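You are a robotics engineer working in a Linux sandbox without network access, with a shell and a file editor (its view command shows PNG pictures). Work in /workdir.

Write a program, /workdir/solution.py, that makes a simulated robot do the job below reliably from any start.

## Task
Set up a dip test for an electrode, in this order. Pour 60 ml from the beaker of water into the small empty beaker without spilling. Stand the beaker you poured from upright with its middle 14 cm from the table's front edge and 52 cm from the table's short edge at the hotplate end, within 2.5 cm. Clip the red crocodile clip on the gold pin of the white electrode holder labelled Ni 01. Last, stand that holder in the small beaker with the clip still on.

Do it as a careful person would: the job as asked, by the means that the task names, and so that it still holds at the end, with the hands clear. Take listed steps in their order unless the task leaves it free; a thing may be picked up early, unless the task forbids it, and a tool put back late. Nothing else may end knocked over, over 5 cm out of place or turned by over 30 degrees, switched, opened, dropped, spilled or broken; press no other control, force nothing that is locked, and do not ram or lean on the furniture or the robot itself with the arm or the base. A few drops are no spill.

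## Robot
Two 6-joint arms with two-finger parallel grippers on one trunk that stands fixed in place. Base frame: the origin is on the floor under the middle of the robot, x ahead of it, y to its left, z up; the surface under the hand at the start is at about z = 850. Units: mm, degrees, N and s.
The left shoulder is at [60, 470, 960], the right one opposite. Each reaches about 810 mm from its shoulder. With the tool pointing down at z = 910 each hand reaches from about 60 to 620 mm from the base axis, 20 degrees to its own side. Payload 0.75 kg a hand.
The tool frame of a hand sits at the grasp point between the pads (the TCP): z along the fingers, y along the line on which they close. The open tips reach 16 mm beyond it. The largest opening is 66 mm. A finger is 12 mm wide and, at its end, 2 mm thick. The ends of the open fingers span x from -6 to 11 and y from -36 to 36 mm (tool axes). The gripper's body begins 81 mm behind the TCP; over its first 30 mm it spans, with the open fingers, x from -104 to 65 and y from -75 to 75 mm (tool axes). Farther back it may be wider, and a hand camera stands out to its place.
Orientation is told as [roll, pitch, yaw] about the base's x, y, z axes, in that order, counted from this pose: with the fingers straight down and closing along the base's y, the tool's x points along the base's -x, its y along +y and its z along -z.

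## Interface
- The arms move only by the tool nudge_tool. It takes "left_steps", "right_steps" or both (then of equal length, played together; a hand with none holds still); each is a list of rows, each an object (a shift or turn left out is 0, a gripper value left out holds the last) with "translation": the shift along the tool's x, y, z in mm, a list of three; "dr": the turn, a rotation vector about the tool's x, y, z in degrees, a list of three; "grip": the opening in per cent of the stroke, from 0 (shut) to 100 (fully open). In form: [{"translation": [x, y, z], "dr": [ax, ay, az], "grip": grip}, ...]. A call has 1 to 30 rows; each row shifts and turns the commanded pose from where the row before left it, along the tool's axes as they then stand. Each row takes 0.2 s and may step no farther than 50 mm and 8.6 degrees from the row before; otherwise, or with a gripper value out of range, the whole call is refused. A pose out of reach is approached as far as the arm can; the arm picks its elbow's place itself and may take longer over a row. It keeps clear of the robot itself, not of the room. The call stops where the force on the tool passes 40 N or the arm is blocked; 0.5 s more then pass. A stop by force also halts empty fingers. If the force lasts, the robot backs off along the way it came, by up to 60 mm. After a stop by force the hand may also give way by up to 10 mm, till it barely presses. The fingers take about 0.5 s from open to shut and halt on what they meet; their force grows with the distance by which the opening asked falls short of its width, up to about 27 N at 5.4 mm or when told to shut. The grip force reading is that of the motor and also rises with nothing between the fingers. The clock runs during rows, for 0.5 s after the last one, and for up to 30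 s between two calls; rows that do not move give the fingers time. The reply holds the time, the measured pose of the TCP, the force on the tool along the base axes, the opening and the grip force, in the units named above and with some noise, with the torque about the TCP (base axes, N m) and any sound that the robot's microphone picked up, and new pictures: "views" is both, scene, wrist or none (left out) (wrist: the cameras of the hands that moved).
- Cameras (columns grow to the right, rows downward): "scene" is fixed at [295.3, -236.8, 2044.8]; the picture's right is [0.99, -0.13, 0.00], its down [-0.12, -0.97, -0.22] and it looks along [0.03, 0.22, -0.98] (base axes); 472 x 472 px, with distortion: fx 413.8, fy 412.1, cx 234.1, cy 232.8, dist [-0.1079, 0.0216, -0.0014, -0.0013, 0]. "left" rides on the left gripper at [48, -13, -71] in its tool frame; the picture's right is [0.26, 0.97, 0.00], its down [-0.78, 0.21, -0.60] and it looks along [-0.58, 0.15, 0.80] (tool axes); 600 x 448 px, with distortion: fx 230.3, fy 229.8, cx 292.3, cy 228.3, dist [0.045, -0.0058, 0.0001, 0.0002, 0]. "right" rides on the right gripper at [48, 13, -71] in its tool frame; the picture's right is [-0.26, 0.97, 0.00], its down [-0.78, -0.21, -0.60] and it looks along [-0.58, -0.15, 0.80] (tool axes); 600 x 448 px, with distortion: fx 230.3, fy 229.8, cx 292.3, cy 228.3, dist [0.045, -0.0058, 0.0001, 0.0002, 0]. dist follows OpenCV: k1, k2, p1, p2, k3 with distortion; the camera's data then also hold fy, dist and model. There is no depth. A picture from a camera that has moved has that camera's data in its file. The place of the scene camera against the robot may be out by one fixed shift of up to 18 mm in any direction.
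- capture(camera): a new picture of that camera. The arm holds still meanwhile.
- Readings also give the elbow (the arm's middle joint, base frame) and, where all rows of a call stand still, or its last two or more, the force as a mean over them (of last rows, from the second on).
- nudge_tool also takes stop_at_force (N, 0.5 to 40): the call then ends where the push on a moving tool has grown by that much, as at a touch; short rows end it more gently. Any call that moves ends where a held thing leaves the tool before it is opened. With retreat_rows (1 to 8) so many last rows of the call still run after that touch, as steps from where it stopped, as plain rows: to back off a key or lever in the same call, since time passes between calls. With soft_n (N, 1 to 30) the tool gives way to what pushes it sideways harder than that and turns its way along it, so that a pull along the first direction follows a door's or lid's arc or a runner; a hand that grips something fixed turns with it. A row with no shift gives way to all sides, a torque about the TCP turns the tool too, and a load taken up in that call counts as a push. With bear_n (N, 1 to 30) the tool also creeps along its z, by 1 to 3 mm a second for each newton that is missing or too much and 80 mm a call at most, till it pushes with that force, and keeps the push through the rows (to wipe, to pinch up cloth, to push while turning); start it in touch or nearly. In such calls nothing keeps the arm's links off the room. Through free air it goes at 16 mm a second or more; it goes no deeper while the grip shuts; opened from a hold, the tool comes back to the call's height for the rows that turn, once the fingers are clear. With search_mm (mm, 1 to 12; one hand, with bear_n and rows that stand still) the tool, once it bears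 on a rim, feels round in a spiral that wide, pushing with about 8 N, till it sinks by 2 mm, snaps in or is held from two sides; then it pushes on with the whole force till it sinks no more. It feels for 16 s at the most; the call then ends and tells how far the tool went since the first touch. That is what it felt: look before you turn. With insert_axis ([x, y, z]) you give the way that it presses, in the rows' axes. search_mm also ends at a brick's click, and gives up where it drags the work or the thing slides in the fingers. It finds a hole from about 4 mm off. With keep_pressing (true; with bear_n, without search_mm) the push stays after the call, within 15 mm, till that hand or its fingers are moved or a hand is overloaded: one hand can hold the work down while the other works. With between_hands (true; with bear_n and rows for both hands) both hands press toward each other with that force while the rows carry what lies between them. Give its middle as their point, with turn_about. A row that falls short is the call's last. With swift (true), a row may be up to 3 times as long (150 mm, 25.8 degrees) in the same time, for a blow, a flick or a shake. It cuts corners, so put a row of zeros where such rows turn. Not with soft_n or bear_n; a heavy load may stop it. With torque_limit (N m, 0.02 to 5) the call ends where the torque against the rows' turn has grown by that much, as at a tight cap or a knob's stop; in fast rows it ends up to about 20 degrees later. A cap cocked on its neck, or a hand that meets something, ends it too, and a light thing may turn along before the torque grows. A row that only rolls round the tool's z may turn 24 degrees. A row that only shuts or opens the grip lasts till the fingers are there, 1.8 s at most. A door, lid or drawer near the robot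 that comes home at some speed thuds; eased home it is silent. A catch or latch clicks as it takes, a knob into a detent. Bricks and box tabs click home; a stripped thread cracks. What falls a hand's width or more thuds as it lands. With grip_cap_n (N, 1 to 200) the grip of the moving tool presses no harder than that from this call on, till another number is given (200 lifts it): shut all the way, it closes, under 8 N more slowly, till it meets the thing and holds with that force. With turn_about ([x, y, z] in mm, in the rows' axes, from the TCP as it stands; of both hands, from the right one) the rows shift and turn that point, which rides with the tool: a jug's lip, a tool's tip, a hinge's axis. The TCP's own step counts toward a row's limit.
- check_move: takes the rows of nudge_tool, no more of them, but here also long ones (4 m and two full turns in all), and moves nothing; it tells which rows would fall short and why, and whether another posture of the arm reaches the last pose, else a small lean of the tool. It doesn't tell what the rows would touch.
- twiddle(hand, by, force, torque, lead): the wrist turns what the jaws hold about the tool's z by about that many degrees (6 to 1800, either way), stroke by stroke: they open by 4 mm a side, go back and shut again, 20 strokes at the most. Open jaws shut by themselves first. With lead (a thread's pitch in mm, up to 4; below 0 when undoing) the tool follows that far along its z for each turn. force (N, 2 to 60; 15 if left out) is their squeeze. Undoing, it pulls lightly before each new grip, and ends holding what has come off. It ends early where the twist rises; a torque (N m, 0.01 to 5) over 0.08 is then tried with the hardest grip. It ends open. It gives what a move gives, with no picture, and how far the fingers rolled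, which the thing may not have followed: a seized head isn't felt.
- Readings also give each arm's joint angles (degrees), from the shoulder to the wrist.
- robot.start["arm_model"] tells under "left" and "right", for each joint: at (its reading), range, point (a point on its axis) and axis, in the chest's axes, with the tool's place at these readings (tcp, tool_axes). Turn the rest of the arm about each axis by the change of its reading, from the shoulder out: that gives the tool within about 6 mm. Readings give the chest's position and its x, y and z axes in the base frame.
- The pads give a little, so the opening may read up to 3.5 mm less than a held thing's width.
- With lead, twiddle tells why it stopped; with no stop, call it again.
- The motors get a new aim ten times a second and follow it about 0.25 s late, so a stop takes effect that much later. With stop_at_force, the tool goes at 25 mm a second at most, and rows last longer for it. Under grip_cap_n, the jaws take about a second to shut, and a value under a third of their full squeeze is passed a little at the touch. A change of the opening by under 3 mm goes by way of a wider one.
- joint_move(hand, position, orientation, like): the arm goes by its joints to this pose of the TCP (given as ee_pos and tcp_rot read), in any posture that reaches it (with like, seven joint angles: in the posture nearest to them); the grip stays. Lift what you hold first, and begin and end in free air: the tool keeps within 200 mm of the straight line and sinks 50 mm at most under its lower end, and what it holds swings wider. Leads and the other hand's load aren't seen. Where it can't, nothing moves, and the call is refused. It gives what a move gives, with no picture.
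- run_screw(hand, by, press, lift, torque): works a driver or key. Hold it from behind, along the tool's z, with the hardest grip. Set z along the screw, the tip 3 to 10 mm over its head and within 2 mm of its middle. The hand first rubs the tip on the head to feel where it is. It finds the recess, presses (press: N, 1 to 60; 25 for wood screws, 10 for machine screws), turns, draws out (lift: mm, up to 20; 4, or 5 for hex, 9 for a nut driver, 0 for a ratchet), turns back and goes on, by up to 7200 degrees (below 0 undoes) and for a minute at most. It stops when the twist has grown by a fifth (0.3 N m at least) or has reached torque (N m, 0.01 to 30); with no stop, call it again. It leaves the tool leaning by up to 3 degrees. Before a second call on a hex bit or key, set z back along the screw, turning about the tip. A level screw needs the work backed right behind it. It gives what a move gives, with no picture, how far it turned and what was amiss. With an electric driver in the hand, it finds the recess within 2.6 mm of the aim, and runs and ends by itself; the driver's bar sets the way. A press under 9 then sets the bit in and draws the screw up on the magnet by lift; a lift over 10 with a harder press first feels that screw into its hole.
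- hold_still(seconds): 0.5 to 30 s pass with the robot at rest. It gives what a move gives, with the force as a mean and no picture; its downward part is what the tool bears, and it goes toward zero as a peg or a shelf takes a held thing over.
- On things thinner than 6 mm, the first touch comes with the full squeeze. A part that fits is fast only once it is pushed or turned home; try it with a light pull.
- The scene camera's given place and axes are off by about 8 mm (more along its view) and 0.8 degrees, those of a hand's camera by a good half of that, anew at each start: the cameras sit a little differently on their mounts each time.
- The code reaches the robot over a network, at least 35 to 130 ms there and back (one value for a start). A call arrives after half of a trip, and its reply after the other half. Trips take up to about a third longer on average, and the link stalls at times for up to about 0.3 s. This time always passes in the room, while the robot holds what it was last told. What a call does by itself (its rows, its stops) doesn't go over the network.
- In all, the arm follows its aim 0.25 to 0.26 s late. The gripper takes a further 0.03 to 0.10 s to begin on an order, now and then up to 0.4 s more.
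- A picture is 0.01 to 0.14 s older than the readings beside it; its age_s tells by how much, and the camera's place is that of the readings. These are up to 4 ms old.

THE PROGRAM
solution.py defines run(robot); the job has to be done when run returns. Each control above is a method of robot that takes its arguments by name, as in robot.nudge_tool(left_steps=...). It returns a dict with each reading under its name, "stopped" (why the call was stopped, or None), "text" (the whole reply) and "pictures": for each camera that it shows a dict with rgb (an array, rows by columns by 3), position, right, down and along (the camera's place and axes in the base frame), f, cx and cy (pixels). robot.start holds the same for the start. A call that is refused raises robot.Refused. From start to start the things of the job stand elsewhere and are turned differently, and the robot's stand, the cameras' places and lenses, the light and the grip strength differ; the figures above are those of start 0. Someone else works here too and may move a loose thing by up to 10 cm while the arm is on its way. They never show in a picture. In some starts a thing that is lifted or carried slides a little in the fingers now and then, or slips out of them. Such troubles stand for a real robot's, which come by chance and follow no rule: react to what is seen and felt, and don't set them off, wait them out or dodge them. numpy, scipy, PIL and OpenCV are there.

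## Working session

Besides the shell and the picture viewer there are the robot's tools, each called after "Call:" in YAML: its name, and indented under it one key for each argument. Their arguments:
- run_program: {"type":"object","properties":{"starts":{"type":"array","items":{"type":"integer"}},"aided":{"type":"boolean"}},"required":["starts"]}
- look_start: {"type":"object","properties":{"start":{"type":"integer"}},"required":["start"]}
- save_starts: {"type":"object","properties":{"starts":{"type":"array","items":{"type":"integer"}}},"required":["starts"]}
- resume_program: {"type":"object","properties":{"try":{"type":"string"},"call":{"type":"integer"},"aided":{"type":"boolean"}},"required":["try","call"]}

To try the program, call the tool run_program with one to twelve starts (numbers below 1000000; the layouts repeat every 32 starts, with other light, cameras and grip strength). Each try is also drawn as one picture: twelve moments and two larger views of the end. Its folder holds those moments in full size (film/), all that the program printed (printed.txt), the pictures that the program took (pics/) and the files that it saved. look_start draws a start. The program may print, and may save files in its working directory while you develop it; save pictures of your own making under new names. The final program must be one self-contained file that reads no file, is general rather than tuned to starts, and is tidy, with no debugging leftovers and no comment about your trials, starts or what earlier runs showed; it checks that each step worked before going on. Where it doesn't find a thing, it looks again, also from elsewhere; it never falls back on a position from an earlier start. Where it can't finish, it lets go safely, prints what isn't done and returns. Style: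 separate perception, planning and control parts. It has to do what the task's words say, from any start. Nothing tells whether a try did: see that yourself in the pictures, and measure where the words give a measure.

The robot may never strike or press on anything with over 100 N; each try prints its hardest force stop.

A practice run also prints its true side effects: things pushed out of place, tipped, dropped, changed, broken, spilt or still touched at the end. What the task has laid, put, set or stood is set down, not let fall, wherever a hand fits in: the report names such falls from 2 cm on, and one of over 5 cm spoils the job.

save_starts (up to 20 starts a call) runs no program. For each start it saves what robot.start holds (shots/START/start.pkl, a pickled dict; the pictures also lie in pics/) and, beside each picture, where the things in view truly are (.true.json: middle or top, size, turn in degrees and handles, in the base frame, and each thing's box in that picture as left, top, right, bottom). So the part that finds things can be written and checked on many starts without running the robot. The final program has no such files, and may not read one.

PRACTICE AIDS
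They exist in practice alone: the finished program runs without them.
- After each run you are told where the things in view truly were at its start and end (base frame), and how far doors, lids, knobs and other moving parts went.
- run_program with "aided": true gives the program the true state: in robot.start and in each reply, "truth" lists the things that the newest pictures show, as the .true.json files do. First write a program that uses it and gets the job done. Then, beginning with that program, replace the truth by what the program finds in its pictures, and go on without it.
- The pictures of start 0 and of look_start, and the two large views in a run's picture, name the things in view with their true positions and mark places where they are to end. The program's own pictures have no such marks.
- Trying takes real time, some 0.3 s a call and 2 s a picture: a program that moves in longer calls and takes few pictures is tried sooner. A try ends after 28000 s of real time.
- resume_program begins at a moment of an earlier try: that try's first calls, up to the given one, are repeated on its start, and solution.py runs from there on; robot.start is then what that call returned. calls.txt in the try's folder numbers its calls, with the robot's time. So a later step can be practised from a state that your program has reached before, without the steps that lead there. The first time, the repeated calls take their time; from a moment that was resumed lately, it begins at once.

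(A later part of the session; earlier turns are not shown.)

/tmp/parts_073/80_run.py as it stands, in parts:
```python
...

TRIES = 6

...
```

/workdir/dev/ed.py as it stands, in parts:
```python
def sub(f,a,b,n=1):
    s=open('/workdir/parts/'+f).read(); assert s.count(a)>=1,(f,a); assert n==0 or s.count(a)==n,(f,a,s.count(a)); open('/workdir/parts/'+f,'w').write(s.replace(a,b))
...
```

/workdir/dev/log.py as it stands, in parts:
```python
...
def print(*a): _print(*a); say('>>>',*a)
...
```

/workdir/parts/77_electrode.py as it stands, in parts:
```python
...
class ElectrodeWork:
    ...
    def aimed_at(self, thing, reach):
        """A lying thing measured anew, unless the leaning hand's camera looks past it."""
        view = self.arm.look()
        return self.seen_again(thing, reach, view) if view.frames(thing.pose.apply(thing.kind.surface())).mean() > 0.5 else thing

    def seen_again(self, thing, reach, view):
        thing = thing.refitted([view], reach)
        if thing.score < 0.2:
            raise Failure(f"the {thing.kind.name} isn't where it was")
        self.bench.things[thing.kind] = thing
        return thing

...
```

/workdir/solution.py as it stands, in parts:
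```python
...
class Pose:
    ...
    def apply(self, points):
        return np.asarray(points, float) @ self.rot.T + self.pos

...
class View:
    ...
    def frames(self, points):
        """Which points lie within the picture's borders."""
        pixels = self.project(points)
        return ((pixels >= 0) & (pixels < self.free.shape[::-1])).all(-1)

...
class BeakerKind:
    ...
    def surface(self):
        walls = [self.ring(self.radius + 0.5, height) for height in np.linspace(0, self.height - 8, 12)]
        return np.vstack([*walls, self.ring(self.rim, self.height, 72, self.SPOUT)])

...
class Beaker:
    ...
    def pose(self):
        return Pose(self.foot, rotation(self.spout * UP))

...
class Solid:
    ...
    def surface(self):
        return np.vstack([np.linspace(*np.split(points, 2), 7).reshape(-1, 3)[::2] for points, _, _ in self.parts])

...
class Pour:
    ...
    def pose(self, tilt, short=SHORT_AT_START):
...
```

View /workdir/view/a.png

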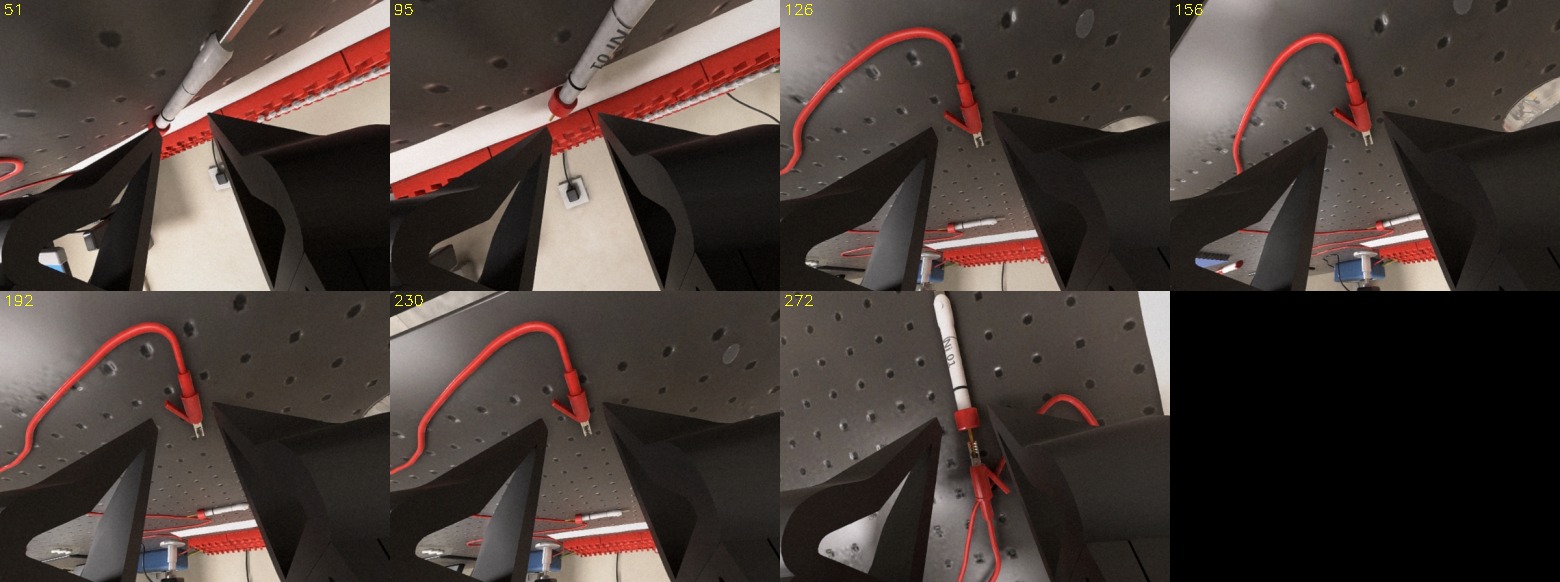

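```bash
cd /workdir && python - <<'E'
import sys; sys.path.insert(0,'dev')
from ed import sub
sub('80_run.py','TRIES = 6','TRIES = 8')
sub('77_electrode.py','''        return self.seen_again(thing, reach, view) if view.frames(thing.pose.apply(thing.kind.surface())).mean() > 0.5 else thing
''','''        framed = view.frames(thing.pose.apply(thing.kind.surface())).mean()
        return self.seen_again(thing, reach, view) if framed > 0.5 else thing
''')
E
./build.sh final && python dev/lint.py && cp solution.py /tmp/solution_078.py && rm -rf /tmp/parts_078 && cp -r parts /tmp/parts_078; diff /tmp/solution_073.py solution.py
```

```text
2303 solution.py
unused __matmul__ 98
longest [(130, 2161), (130, 1303), (129, 1566), (129, 872), (128, 1297), (128, 1090)] over120 35
304a305,309
>     def frames(self, points):
>         """Which points lie within the picture's borders."""
>         pixels = self.project(points)
>         return ((pixels >= 0) & (pixels < self.free.shape[::-1])).all(-1)
> 
1370a1376,1384
> def drawing_pickups(space, start, holder):
>     """Grasps of the lying holder with their routes and postures: the square ones, then askew ones that reach farther."""
>     square = product((0, 12, -12, 21, -21), (30, 0, 60), (0, -15, 15, -30, 30), (0, 180))
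>     askew = product((0, 12, -12), (30, 0, 60), (-45, 45, -30, 30), (40, 220, -40, 140))
>     grasps = [top_grasp(holder, along, lean, turn, roll=roll) for roll, along, lean, turn in (*square, *askew)]
>     return [(grasp, *pickup) for grasp in grasps if space.strain(grasp.shifted(HOVER * UP)) < 1.3
>             for pickup in top_pickups(space, start, grasp, HOLDER_OPENING)]
> 
> 
1375,1378c1389
<     grasps = [top_grasp(holder, along, lean, turn, roll=roll) for roll in (0, 12, -12, 21, -21)
<               for along in (30, 0, 60) for lean in (0, 15, -15, 30, -30) for turn in (0, 180)]
<     pickups = [(grasp, *pickup) for grasp in grasps if space.strain(grasp.shifted(HOVER * UP)) < math.inf
<                for pickup in top_pickups(space, start, grasp, HOLDER_OPENING)]
---
>     pickups = drawing_pickups(space, start, holder)
1382c1393,1394
<     for moved in [holder.turned(turn * UP, middle).shifted(shift) for shift in shifts for turn in turns]:
---
>     places = [holder.turned(turn * UP, middle).shifted(shift) for shift in shifts for turn in turns]
>     for moved in sorted(places, key=lambda place: space.strain(top_grasp(place, 0, 0)) > 1):
1830,1832c1842,1844
<         if lowest() < self.floor:
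<             back = -arm.pose.rot[:, 2] if arm.pose.rot[2, 2] > -0.7 else UP
<             arm.move(arm.pose.shifted(65 * back), speed=35)
---
>         drawn_back = arm.pose.shifted(65 * (-arm.pose.rot[:, 2] if arm.pose.rot[2, 2] > -0.7 else UP))
>         if lowest() < self.floor and arm.calibration.postures(drawn_back, room=-4.5):
>             arm.move(drawn_back, speed=35)
2097c2109
<             thing = self.seen_again(thing, reach)
---
>             thing = self.aimed_at(thing, reach)
2099c2111
<         thing = self.seen_again(thing, 2.0)
---
>         thing = self.aimed_at(thing, 2.0)
2106,2107c2118,2125
<     def seen_again(self, thing, reach, view=None):
<         thing = thing.refitted([view or self.arm.look()], reach)
---
>     def aimed_at(self, thing, reach):
>         """A lying thing measured anew, unless the leaning hand's camera looks past it."""
>         view = self.arm.look()
>         framed = view.frames(thing.pose.apply(thing.kind.surface())).mean()
>         return self.seen_again(thing, reach, view) if framed > 0.5 else thing
> 
>     def seen_again(self, thing, reach, view):
>         thing = thing.refitted([view], reach)
2242c2260
< TRIES = 6
---
> TRIES = 8
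```

Call:
run_program:
  starts: [290,291,292,293,294,295,296,297,298,299,300,319]

```text
start 290: the program ran to its end; ended at 330 s after 202 calls; force stops 0; side effects: none; picture: runs/078_start290/film.png
truly, at the start (base frame, mm): rinse beaker middle [494.0, 243.0, 892.0], turned -51.0 degrees; small beaker middle [391.0, 64.0, 886.0], turned -81.0 degrees; optical table front edge top [375.0, 80.0, 850.0], turned -90.0 degrees; red crocodile clip middle [521.0, -171.0, 855.0], turned 0.0 degrees; electrode holder middle [441.0, -90.0, 856.0], turned -90.0 degrees
truly, at the end (base frame, mm): rinse beaker middle [382.0, 177.0, 892.0], turned -45.0 degrees; small beaker middle [391.0, 64.0, 886.0], turned -81.0 degrees; optical table front edge top [375.0, 80.0, 850.0], turned -90.0 degrees; red crocodile clip middle [392.0, 16.0, 971.0], turned -175.0 degrees; electrode holder middle [393.0, 53.0, 907.0], turned -172.0 degrees; notebook middle [380.0, -645.0, 856.0], turned -94.0 degrees; red lead middle [557.0, -252.0, 865.0]; medium stir bar middle [584.0, -585.0, 858.0], turned -96.0 degrees; glass dish middle [600.0, -585.0, 856.0], turned -90.0 degrees; marker pen middle [545.0, -700.0, 859.0], turned -84.0 degrees
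truly, parts that move: heat knob turns from 0 (shut) to 280 (open) degrees: 0 at the start, 0 to 0 on the way, 0 at the end; stirring speed knob turns from 0 (shut) to 280 (open) degrees: 0 at the start, 0 to 0 on the way, 0 at the end
The dip test is set up.

start 291: the program ran to its end; ended at 319 s after 192 calls; force stops 0; side effects: none; picture: runs/078_start291/film.png
truly, at the start (base frame, mm): rinse beaker middle [444.0, 252.0, 892.0], turned 39.0 degrees; small beaker middle [343.0, 26.0, 886.0], turned 62.0 degrees; optical table front edge top [325.0, 80.0, 850.0], turned -90.0 degrees; red crocodile clip middle [471.0, -171.0, 855.0], turned 0.0 degrees; electrode holder middle [391.0, -90.0, 856.0], turned -90.0 degrees
truly, at the end (base frame, mm): rinse beaker middle [331.0, 173.0, 892.0], turned 35.0 degrees; small beaker middle [343.0, 26.0, 886.0], turned 62.0 degrees; optical table front edge top [325.0, 80.0, 850.0], turned -90.0 degrees; red crocodile clip middle [340.0, -22.0, 971.0], turned -174.0 degrees; electrode holder middle [345.0, 15.0, 907.0], turned -172.0 degrees; notebook middle [330.0, -645.0, 856.0], turned -94.0 degrees; red lead middle [500.0, -246.0, 868.0]; long stir bar middle [550.0, -585.0, 858.0], turned -88.0 degrees; glass dish middle [550.0, -585.0, 856.0], turned -90.0 degrees; marker pen middle [495.0, -700.0, 859.0], turned -84.0 degrees; webcam middle [689.0, -348.0, 909.0], turned -90.0 degrees
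truly, parts that move: heat knob turns from 0 (shut) to 280 (open) degrees: 0 at the start, 0 to 0 on the way, 0 at the end; stirring speed knob turns from 0 (shut) to 280 (open) degrees: 0 at the start, 0 to 0 on the way, 0 at the end; potentiostat power button slides from 0 (shut) to 2 (open) mm: -0 at the start, -0 to -0 on the way, -0 at the end; potentiostat run button slides from 0 (shut) to 2 (open) mm: -0 at the start, -0 to -0 on the way, -0 at the end
The dip test is set up.

start 292: the program ran to its end; ended at 381 s after 231 calls; force stops 0; side effects: none; picture: runs/078_start292/film.png
truly, at the start (base frame, mm): rinse beaker middle [481.0, 176.0, 892.0], turned -124.0 degrees; small beaker middle [373.0, 31.0, 886.0], turned 78.0 degrees; optical table front edge top [375.0, 130.0, 850.0], turned -90.0 degrees; red crocodile clip middle [521.0, -121.0, 855.0], turned 0.0 degrees; electrode holder middle [441.0, -40.0, 856.0], turned -90.0 degrees
truly, at the end (base frame, mm): rinse beaker middle [384.0, 224.0, 892.0], turned -134.0 degrees; small beaker middle [373.0, 31.0, 886.0], turned 78.0 degrees; optical table front edge top [375.0, 130.0, 850.0], turned -90.0 degrees; red crocodile clip middle [369.0, -17.0, 969.0], turned -171.0 degrees; electrode holder middle [373.0, 21.0, 906.0], turned 69.0 degrees; notebook middle [380.0, -595.0, 856.0], turned -94.0 degrees; red lead middle [541.0, -214.0, 867.0]; medium stir bar middle [584.0, -535.0, 858.0], turned -96.0 degrees; long stir bar middle [600.0, -535.0, 858.0], turned -88.0 degrees; glass dish middle [600.0, -535.0, 856.0], turned -90.0 degrees; marker pen middle [545.0, -650.0, 859.0], turned -84.0 degrees
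truly, parts that move: heat knob turns from 0 (shut) to 280 (open) degrees: 0 at the start, 0 to 0 on the way, 0 at the end; stirring speed knob turns from 0 (shut) to 280 (open) degrees: 0 at the start, 0 to 0 on the way, 0 at the end
The dip test is set up.

start 293: the program ran to its end; ended at 537 s after 329 calls; force stops 0; side effects: none; picture: runs/078_start293/film.png
truly, at the start (base frame, mm): rinse beaker middle [502.0, 155.0, 892.0], turned 13.0 degrees; small beaker middle [433.0, -41.0, 886.0], turned 11.0 degrees; optical table front edge top [375.0, 30.0, 850.0], turned -90.0 degrees; red crocodile clip middle [521.0, -221.0, 855.0], turned 0.0 degrees; electrode holder middle [441.0, -140.0, 856.0], turned -90.0 degrees
truly, at the end (base frame, mm): rinse beaker middle [380.0, 125.0, 892.0], turned -97.0 degrees; small beaker middle [529.0, -69.0, 886.0], turned 10.0 degrees; optical table front edge top [375.0, 30.0, 850.0], turned -90.0 degrees; red crocodile clip middle [528.0, -117.0, 971.0], turned -171.0 degrees; electrode holder middle [531.0, -80.0, 907.0], turned -149.0 degrees; red lead middle [597.0, -311.0, 866.0]; notebook middle [380.0, -695.0, 856.0], turned -94.0 degrees; medium stir bar middle [584.0, -635.0, 858.0], turned -96.0 degrees; long stir bar middle [600.0, -635.0, 858.0], turned -88.0 degrees; glass dish middle [600.0, -635.0, 856.0], turned -90.0 degrees
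truly, parts that move: heat knob turns from 0 (shut) to 280 (open) degrees: 0 at the start, 0 to 0 on the way, 0 at the end; stirring speed knob turns from 0 (shut) to 280 (open) degrees: 0 at the start, 0 to 0 on the way, 0 at the end; potentiostat power button slides from 0 (shut) to 2 (open) mm: -0 at the start, -0 to -0 on the way, -0 at the end
Could not pour 60 ml into the small beaker: the small beaker isn't where it was.
The dip test is set up.

start 294: the program ran to its end; ended at 361 s after 229 calls; force stops 0; side effects: none; picture: runs/078_start294/film.png
truly, at the start (base frame, mm): rinse beaker middle [548.0, 121.0, 892.0], turned -134.0 degrees; small beaker middle [521.0, -83.0, 886.0], turned -154.0 degrees; optical table front edge top [425.0, 30.0, 850.0], turned -90.0 degrees; red crocodile clip middle [571.0, -221.0, 855.0], turned 0.0 degrees; electrode holder middle [491.0, -140.0, 856.0], turned -90.0 degrees
truly, at the end (base frame, mm): rinse beaker middle [434.0, 135.0, 892.0], turned -115.0 degrees; small beaker middle [568.0, -45.0, 886.0], turned -153.0 degrees; optical table front edge top [425.0, 30.0, 850.0], turned -90.0 degrees; red crocodile clip middle [559.0, -82.0, 983.0], turned -167.0 degrees; electrode holder middle [566.0, -61.0, 912.0], turned -166.0 degrees; notebook middle [430.0, -695.0, 856.0], turned -94.0 degrees; red lead middle [645.0, -297.0, 868.0]
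truly, parts that move: stirring speed knob turns from 0 (shut) to 280 (open) degrees: 0 at the start, 0 to 0 on the way, 0 at the end; heat knob turns from 0 (shut) to 280 (open) degrees: 0 at the start, 0 to 0 on the way, 0 at the end
The dip test is set up.

start 295: the program ran to its end; ended at 424 s after 256 calls; force stops 0; side effects: none; picture: runs/078_start295/film.png
truly, at the start (base frame, mm): rinse beaker middle [499.0, 94.0, 892.0], turned -92.0 degrees; small beaker middle [425.0, -29.0, 886.0], turned -71.0 degrees; optical table front edge top [375.0, 30.0, 850.0], turned -90.0 degrees; red crocodile clip middle [521.0, -221.0, 855.0], turned 0.0 degrees; electrode holder middle [441.0, -140.0, 856.0], turned -90.0 degrees
truly, at the end (base frame, mm): rinse beaker middle [381.0, 128.0, 892.0], turned -89.0 degrees; small beaker middle [425.0, -32.0, 886.0], turned -71.0 degrees; optical table front edge top [375.0, 30.0, 850.0], turned -90.0 degrees; red crocodile clip middle [423.0, -81.0, 971.0], turned -170.0 degrees; electrode holder middle [424.0, -43.0, 907.0], turned -152.0 degrees; red lead middle [564.0, -321.0, 865.0]; notebook middle [380.0, -695.0, 856.0], turned -94.0 degrees; medium stir bar middle [584.0, -635.0, 858.0], turned -96.0 degrees; long stir bar middle [600.0, -635.0, 858.0], turned -88.0 degrees; glass dish middle [600.0, -635.0, 856.0], turned -90.0 degrees
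truly, parts that move: heat knob turns from 0 (shut) to 280 (open) degrees: 0 at the start, 0 to 0 on the way, 0 at the end; stirring speed knob turns from 0 (shut) to 280 (open) degrees: 0 at the start, 0 to 0 on the way, 0 at the end
Could not clip the red clip on the holder's pin: the right hand missed the red clip.
The dip test is set up.

start 296: the program ran to its end; ended at 406 s after 228 calls; force stops 0; side effects: none; picture: runs/078_start296/film.png
truly, at the start (base frame, mm): rinse beaker middle [451.0, 157.0, 892.0], turned -174.0 degrees; small beaker middle [421.0, -21.0, 886.0], turned -152.0 degrees; optical table front edge top [325.0, 80.0, 850.0], turned -90.0 degrees; red crocodile clip middle [471.0, -171.0, 855.0], turned 0.0 degrees; electrode holder middle [391.0, -90.0, 856.0], turned -90.0 degrees; red lead middle [545.0, -362.0, 852.0]
truly, at the end (base frame, mm): rinse beaker middle [339.0, 174.0, 892.0], turned -129.0 degrees; small beaker middle [464.0, -60.0, 886.0], turned -154.0 degrees; optical table front edge top [325.0, 80.0, 850.0], turned -90.0 degrees; red crocodile clip middle [461.0, -108.0, 971.0], turned -174.0 degrees; electrode holder middle [465.0, -71.0, 907.0], turned 166.0 degrees; notebook middle [330.0, -645.0, 856.0], turned -94.0 degrees; red lead middle [534.0, -261.0, 865.0]; medium stir bar middle [534.0, -585.0, 858.0], turned -96.0 degrees; long stir bar middle [550.0, -585.0, 858.0], turned -88.0 degrees; glass dish middle [550.0, -585.0, 856.0], turned -90.0 degrees; marker pen middle [495.0, -700.0, 859.0], turned -84.0 degrees; webcam middle [689.0, -348.0, 909.0], turned -90.0 degrees
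truly, parts that move: heat knob turns from 0 (shut) to 280 (open) degrees: 0 at the start, 0 to 0 on the way, 0 at the end; stirring speed knob turns from 0 (shut) to 280 (open) degrees: 0 at the start, 0 to 0 on the way, 0 at the end; potentiostat power button slides from 0 (shut) to 2 (open) mm: -0 at the start, -0 to -0 on the way, -0 at the end; potentiostat run button slides from 0 (shut) to 2 (open) mm: -0 at the start, -0 to -0 on the way, -0 at the end
Could not pour 60 ml into the small beaker: the small beaker isn't where it was.
The dip test is set up.

start 297: the program ran to its end; ended at 329 s after 204 calls; force stops 0; side effects: none; picture: runs/078_start297/film.png
truly, at the start (base frame, mm): rinse beaker middle [462.0, 191.0, 892.0], turned 17.0 degrees; small beaker middle [437.0, 84.0, 886.0], turned 169.0 degrees; optical table front edge top [375.0, 80.0, 850.0], turned -90.0 degrees; red crocodile clip middle [521.0, -171.0, 855.0], turned 0.0 degrees; electrode holder middle [441.0, -90.0, 856.0], turned -90.0 degrees
truly, at the end (base frame, mm): rinse beaker middle [380.0, 172.0, 892.0], turned 32.0 degrees; small beaker middle [437.0, 84.0, 886.0], turned 169.0 degrees; optical table front edge top [375.0, 80.0, 850.0], turned -90.0 degrees; red crocodile clip middle [440.0, 36.0, 971.0], turned -168.0 degrees; electrode holder middle [439.0, 74.0, 907.0], turned 171.0 degrees; notebook middle [380.0, -645.0, 856.0], turned -94.0 degrees; red lead middle [569.0, -246.0, 866.0]; medium stir bar middle [584.0, -585.0, 858.0], turned -96.0 degrees; long stir bar middle [600.0, -585.0, 858.0], turned -88.0 degrees; glass dish middle [600.0, -585.0, 856.0], turned -90.0 degrees
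truly, parts that move: heat knob turns from 0 (shut) to 280 (open) degrees: 0 at the start, 0 to 0 on the way, 0 at the end; stirring speed knob turns from 0 (shut) to 280 (open) degrees: 0 at the start, 0 to 0 on the way, 0 at the end; potentiostat power button slides from 0 (shut) to 2 (open) mm: -0 at the start, -0 to -0 on the way, -0 at the end; potentiostat run button slides from 0 (shut) to 2 (open) mm: -0 at the start, -0 to -0 on the way, -0 at the end
The dip test is set up.

start 298: the program ran to its end; ended at 421 s after 252 calls; force stops 0; side effects: none; picture: runs/078_start298/film.png
truly, at the start (base frame, mm): rinse beaker middle [481.0, 123.0, 892.0], turned 96.0 degrees; small beaker middle [367.0, 66.0, 886.0], turned -100.0 degrees; optical table front edge top [425.0, 80.0, 850.0], turned -90.0 degrees; red crocodile clip middle [571.0, -171.0, 855.0], turned 0.0 degrees; electrode holder middle [491.0, -90.0, 856.0], turned -90.0 degrees
truly, at the end (base frame, mm): rinse beaker middle [435.0, 176.0, 892.0], turned -165.0 degrees; small beaker middle [367.0, 66.0, 886.0], turned -100.0 degrees; optical table front edge top [425.0, 80.0, 850.0], turned -90.0 degrees; red crocodile clip middle [362.0, 17.0, 971.0], turned -168.0 degrees; electrode holder middle [366.0, 55.0, 907.0], turned 172.0 degrees; notebook middle [430.0, -645.0, 856.0], turned -94.0 degrees; red lead middle [578.0, -230.0, 870.0]; long stir bar middle [650.0, -585.0, 858.0], turned -88.0 degrees; glass dish middle [650.0, -585.0, 856.0], turned -90.0 degrees
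truly, parts that move: stirring speed knob turns from 0 (shut) to 280 (open) degrees: 0 at the start, 0 to 0 on the way, 0 at the end; heat knob turns from 0 (shut) to 280 (open) degrees: 0 at the start, 0 to 0 on the way, 0 at the end; potentiostat power button slides from 0 (shut) to 2 (open) mm: -0 at the start, -0 to -0 on the way, -0 at the end; potentiostat run button slides from 0 (shut) to 2 (open) mm: -0 at the start, -0 to -0 on the way, -0 at the end
The dip test is set up.

start 299: the program ran to its end; ended at 432 s after 246 calls; force stops 0; side effects: none; picture: runs/078_start299/film.png
truly, at the start (base frame, mm): rinse beaker middle [509.0, 95.0, 892.0], turned 115.0 degrees; small beaker middle [413.0, 14.0, 886.0], turned 159.0 degrees; optical table front edge top [375.0, 30.0, 850.0], turned -90.0 degrees; red crocodile clip middle [521.0, -221.0, 855.0], turned 0.0 degrees; electrode holder middle [441.0, -140.0, 856.0], turned -90.0 degrees
truly, at the end (base frame, mm): rinse beaker middle [385.0, 125.0, 892.0], turned -135.0 degrees; small beaker middle [413.0, 14.0, 886.0], turned 160.0 degrees; optical table front edge top [375.0, 30.0, 850.0], turned -90.0 degrees; red crocodile clip middle [415.0, -33.0, 972.0], turned -179.0 degrees; electrode holder middle [413.0, 3.0, 907.0], turned -159.0 degrees; red lead middle [563.0, -303.0, 865.0]; notebook middle [380.0, -695.0, 856.0], turned -94.0 degrees; medium stir bar middle [584.0, -635.0, 858.0], turned -96.0 degrees; long stir bar middle [600.0, -635.0, 858.0], turned -88.0 degrees; glass dish middle [600.0, -635.0, 856.0], turned -90.0 degrees
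truly, parts that move: heat knob turns from 0 (shut) to 280 (open) degrees: 0 at the start, 0 to 0 on the way, 0 at the end; stirring speed knob turns from 0 (shut) to 280 (open) degrees: 0 at the start, 0 to 0 on the way, 0 at the end; potentiostat power button slides from 0 (shut) to 2 (open) mm: -0 at the start, -0 to -0 on the way, -0 at the end; potentiostat run button slides from 0 (shut) to 2 (open) mm: -0 at the start, -0 to -0 on the way, -0 at the end
The dip test is set up.

start 300: the program ran to its end; ended at 392 s after 245 calls; force stops 0; side effects: none; picture: runs/078_start300/film.png
truly, at the start (base frame, mm): rinse beaker middle [473.0, 142.0, 892.0], turned 91.0 degrees; small beaker middle [452.0, -6.0, 886.0], turned -67.0 degrees; optical table front edge top [375.0, 30.0, 850.0], turned -90.0 degrees; red crocodile clip middle [521.0, -221.0, 855.0], turned 0.0 degrees; electrode holder middle [441.0, -140.0, 856.0], turned -90.0 degrees
truly, at the end (base frame, mm): rinse beaker middle [383.0, 128.0, 892.0], turned -21.0 degrees; small beaker middle [452.0, -6.0, 886.0], turned -67.0 degrees; optical table front edge top [375.0, 30.0, 850.0], turned -90.0 degrees; red crocodile clip middle [444.0, -37.0, 984.0], turned -175.0 degrees; electrode holder middle [451.0, -19.0, 912.0], turned -162.0 degrees; red lead middle [573.0, -268.0, 868.0]; notebook middle [380.0, -695.0, 856.0], turned -94.0 degrees; medium stir bar middle [584.0, -635.0, 858.0], turned -96.0 degrees; glass dish middle [600.0, -635.0, 856.0], turned -90.0 degrees
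truly, parts that move: heat knob turns from 0 (shut) to 280 (open) degrees: 0 at the start, 0 to 0 on the way, 0 at the end; stirring speed knob turns from 0 (shut) to 280 (open) degrees: 0 at the start, 0 to 0 on the way, 0 at the end; potentiostat power button slides from 0 (shut) to 2 (open) mm: -0 at the start, -0 to -0 on the way, -0 at the end; potentiostat run button slides from 0 (shut) to 2 (open) mm: -0 at the start, -0 to -0 on the way, -0 at the end
Could not clip the red clip on the holder's pin: the clip has slipped in the fingers.
The dip test is set up.

start 319: the program ran to its end; ended at 342 s after 204 calls; force stops 0; side effects: none; picture: runs/078_start319/film.png
truly, at the start (base frame, mm): rinse beaker middle [402.0, 236.0, 892.0], turned 33.0 degrees; small beaker middle [386.0, 24.0, 886.0], turned -68.0 degrees; optical table front edge top [325.0, 130.0, 850.0], turned -90.0 degrees; red crocodile clip middle [471.0, -121.0, 855.0], turned 0.0 degrees; electrode holder middle [391.0, -40.0, 856.0], turned -90.0 degrees
truly, at the end (base frame, mm): rinse beaker middle [334.0, 222.0, 892.0], turned 29.0 degrees; small beaker middle [441.0, 13.0, 886.0], turned -67.0 degrees; optical table front edge top [325.0, 130.0, 850.0], turned -90.0 degrees; red crocodile clip middle [440.0, -35.0, 971.0], turned -174.0 degrees; electrode holder middle [443.0, 2.0, 907.0], turned 169.0 degrees; notebook middle [330.0, -595.0, 856.0], turned -94.0 degrees; medium stir bar middle [534.0, -535.0, 858.0], turned -96.0 degrees; long stir bar middle [550.0, -535.0, 858.0], turned -88.0 degrees; glass dish middle [550.0, -535.0, 856.0], turned -90.0 degrees; short stir bar middle [566.0, -535.0, 858.0], turned -80.0 degrees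; red lead middle [527.0, -203.0, 865.0]; marker pen middle [495.0, -650.0, 859.0], turned -84.0 degrees
truly, parts that move: heat knob turns from 0 (shut) to 280 (open) degrees: 0 at the start, 0 to 0 on the way, 0 at the end; stirring speed knob turns from 0 (shut) to 280 (open) degrees: 0 at the start, 0 to 0 on the way, 0 at the end; potentiostat power button slides from 0 (shut) to 2 (open) mm: -0 at the start, -0 to -0 on the way, -0 at the end; potentiostat run button slides from 0 (shut) to 2 (open) mm: -0 at the start, -0 to -0 on the way, -0 at the end
The dip test is set up.
```

```bash
cd /workdir && timeout 400 python dev/ver.py 078 290:391,64 291:343,26 292:373,31 293:529,-69 294:568,-45 295:425,-32 296:464,-60 297:437,84 298:367,66 299:413,14 300:452,-6 319:441,13; cmp solution.py /tmp/solution_078.py && echo same
```

```text
290 115l:59 118l:59 127l:59 131l:58 176l:57 182l:60 184l:60 185r:62 210l:60 225r:85 226l:67 229l:71 232l:0 234l:66
291 064r:0 065r:0 069r:0 071r:0 076r:0 078r:0 082r:59 083r:60 085r:60 115l:57 119r:0 121r:0 124l:56 127l:56 167r:62 168l:57 174l:58 176l:58 197l:57 213r:68 214l:65 217l:66 220l:69 222l:64
292 068r:0 069r:0 071r:0 073r:0 078r:0 082r:0 086r:59 087r:59 089r:58 119l:59 123r:0 125r:62 128l:58 133l:58 162l:58 166l:58 210l:56 216l:59 218l:58 239l:57 255r:67 256l:64
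293 126r:0 143r:0 144r:0 146r:0 148r:0 153r:0 155r:0 158r:59 159r:59 161r:62 183l:62 185l:61 189l:60 191l:60 196l:59 198l:58 206l:57 210l:62 212l:62 216l:62 218l:59 223l:60 225l:58 228r:58 270l:63 273r:59 278r:62 279l:61 283r:58 315r:61 319l:62 324l:59 326l:60 344l:60 358r:83 359l:66
294 080r:0 081r:0 084r:0 086r:0 090r:0 095r:0 099r:54 100r:54 102r:54 105r:53 109r:64 110r:63 112r:65 143l:63 147r:63 152l:63 155l:64 199l:64 205l:64 207l:63 208r:63 232l:64 249r:68 250l:71
295 074r:0 076r:0 078r:0 083r:0 089r:0 093r:61 094r:61 096r:63 120l:60 123l:58 126l:58 130r:62 132r:61 135l:57 141l:64 143l:62 146l:57 149l:58 172l:58 175r:62 181l:58 184l:58 234r:61 236r:61 237l:59 243l:59 245l:59 246r:61 268l:59 283r:65 284l:64 287l:67 289l:106 292l:64
296 071l:0 075r:0 095r:0 096r:0 099r:0 101r:0 105r:0 107r:0 111r:58 112r:58 114r:58 146l:58 150r:0 155l:58 159l:59 201l:58 206l:58 209l:58 237l:58 253r:66 254l:63
297 072r:0 073r:0 076r:0 078r:0 083r:0 086r:0 090r:58 091r:57 093r:58 119l:58 123l:55 129r:0 132l:56 135l:56 180l:55 186l:56 188l:57 208l:56 226r:84 227l:63 231l:0 233l:0 235l:62
298 093l:0 095l:0 107r:0 122r:0 123r:0 126r:0 128r:0 132r:0 134r:0 138r:62 139r:62 141r:62 167l:60 176l:60 179l:60 223l:60 228l:61 230l:61 256l:61 276r:70 277l:68 280l:70
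299 098l:0 101l:0 112r:0 128r:0 129r:0 132r:0 134r:0 138r:0 140r:0 144r:57 145r:57 147r:57 167l:57 170l:56 172l:57 175l:56 184l:56 187l:56 226l:57 231l:58 233l:59 234r:57 256l:58 272r:64 273l:64 279l:64 281l:63
300 072r:0 073r:0 077r:0 079r:0 084r:0 088r:0 092r:60 093r:61 095r:59 123l:58 127l:58 136l:58 140l:58 164l:58 173l:58 176l:58 218l:59 224l:59 226l:59 227r:61 252l:58 271r:65 272l:65 275l:0 277l:0 280l:66
319 053l:0 059r:0 075r:0 076r:0 079r:0 081r:0 085r:0 088r:0 091r:58 092r:58 095r:59 125l:56 129r:60 133r:0 134l:57 137l:56 174r:0 177l:57 183l:56 185l:56 186r:60 210l:57 225r:88 226l:62
same
```

View /workdir/view/ends.png

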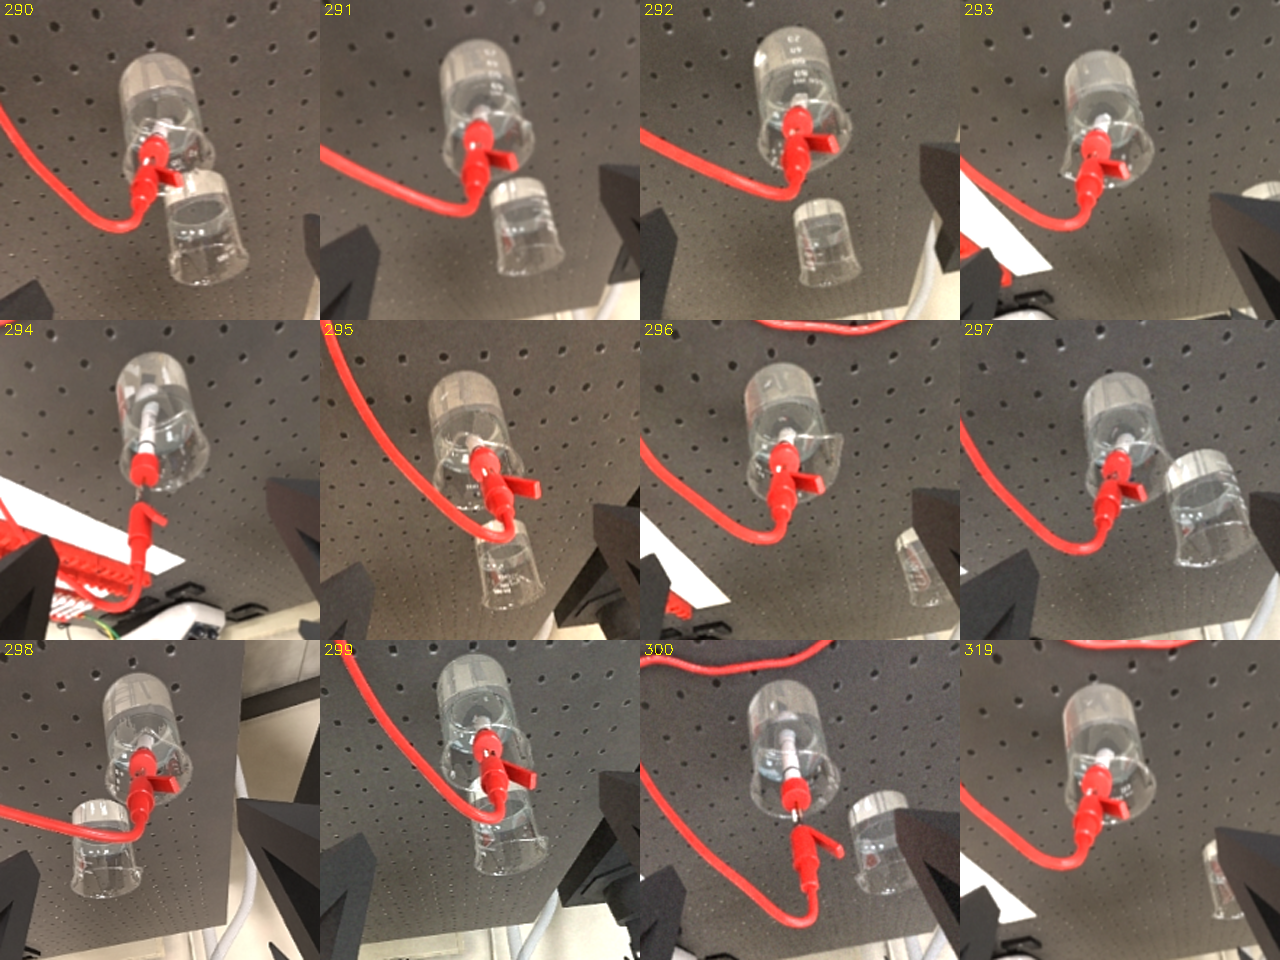

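View /workdir/view/levels.png

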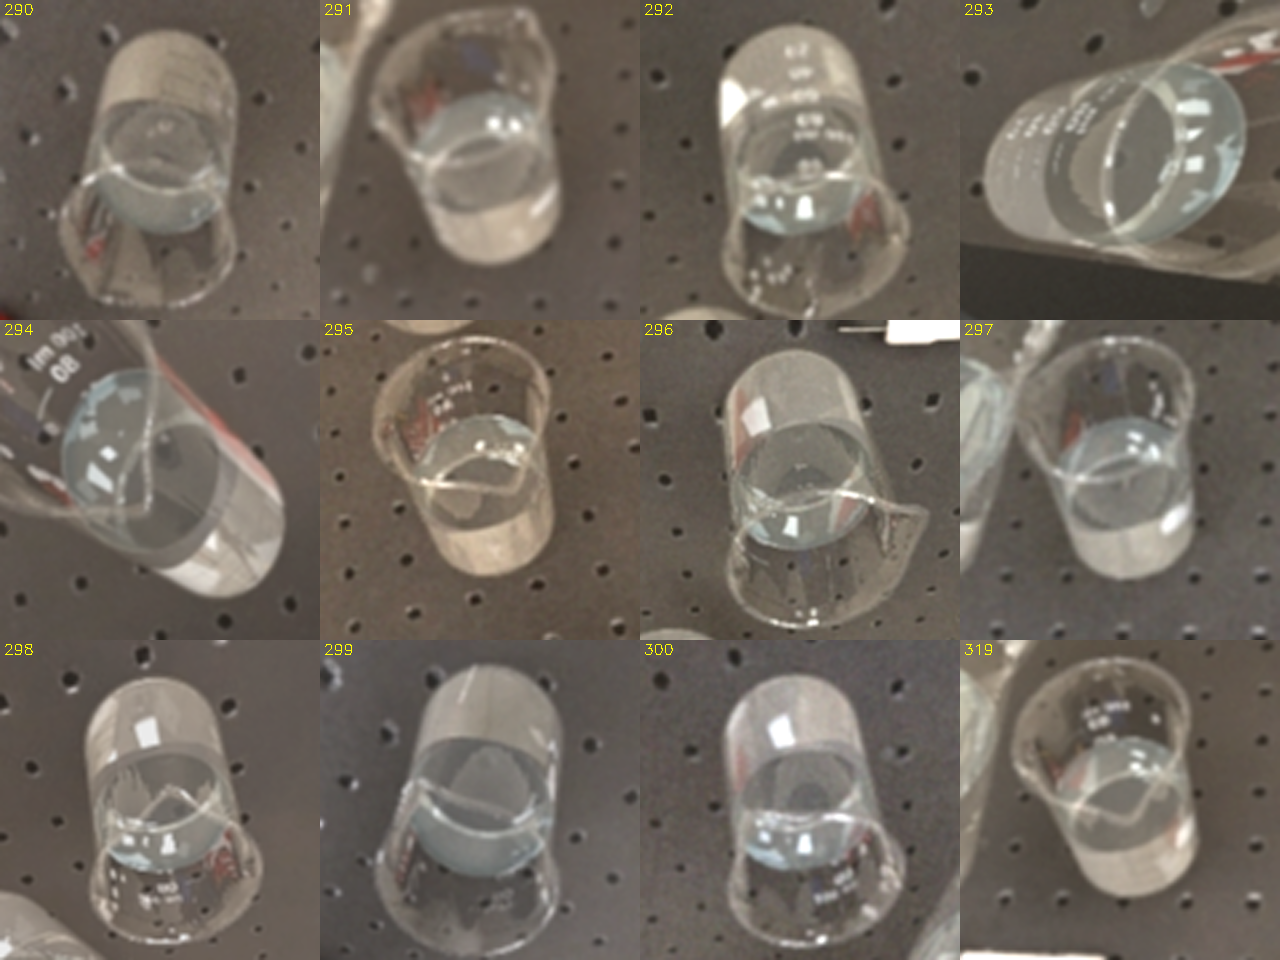

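```bash
cd /workdir && cmp solution.py /tmp/solution_078.py && echo "tested file" && grep -nE "open\(|pickle|truth|imwrite|imread|TODO|debug|trial|start [0-9]" solution.py; grep -n "print(" solution.py; grep -n "^# ====" solution.py; python -c "import ast;ast.parse(open('solution.py').read());print('ok')"
```

```text
tested file
2272:                print(f"While letting go: {failure}.")
2283:            print(f"Could not {name}: {failure}.")
2301:            print("Not done: " + "; ".join(name for name, _ in steps[index:]) + ".")
2303:    print("The dip test is set up.")
37:# ================================================================= geometry
256:# =============================================================== perception
880:# ================================================================= planning
1407:# ================================================================== control
ok
```

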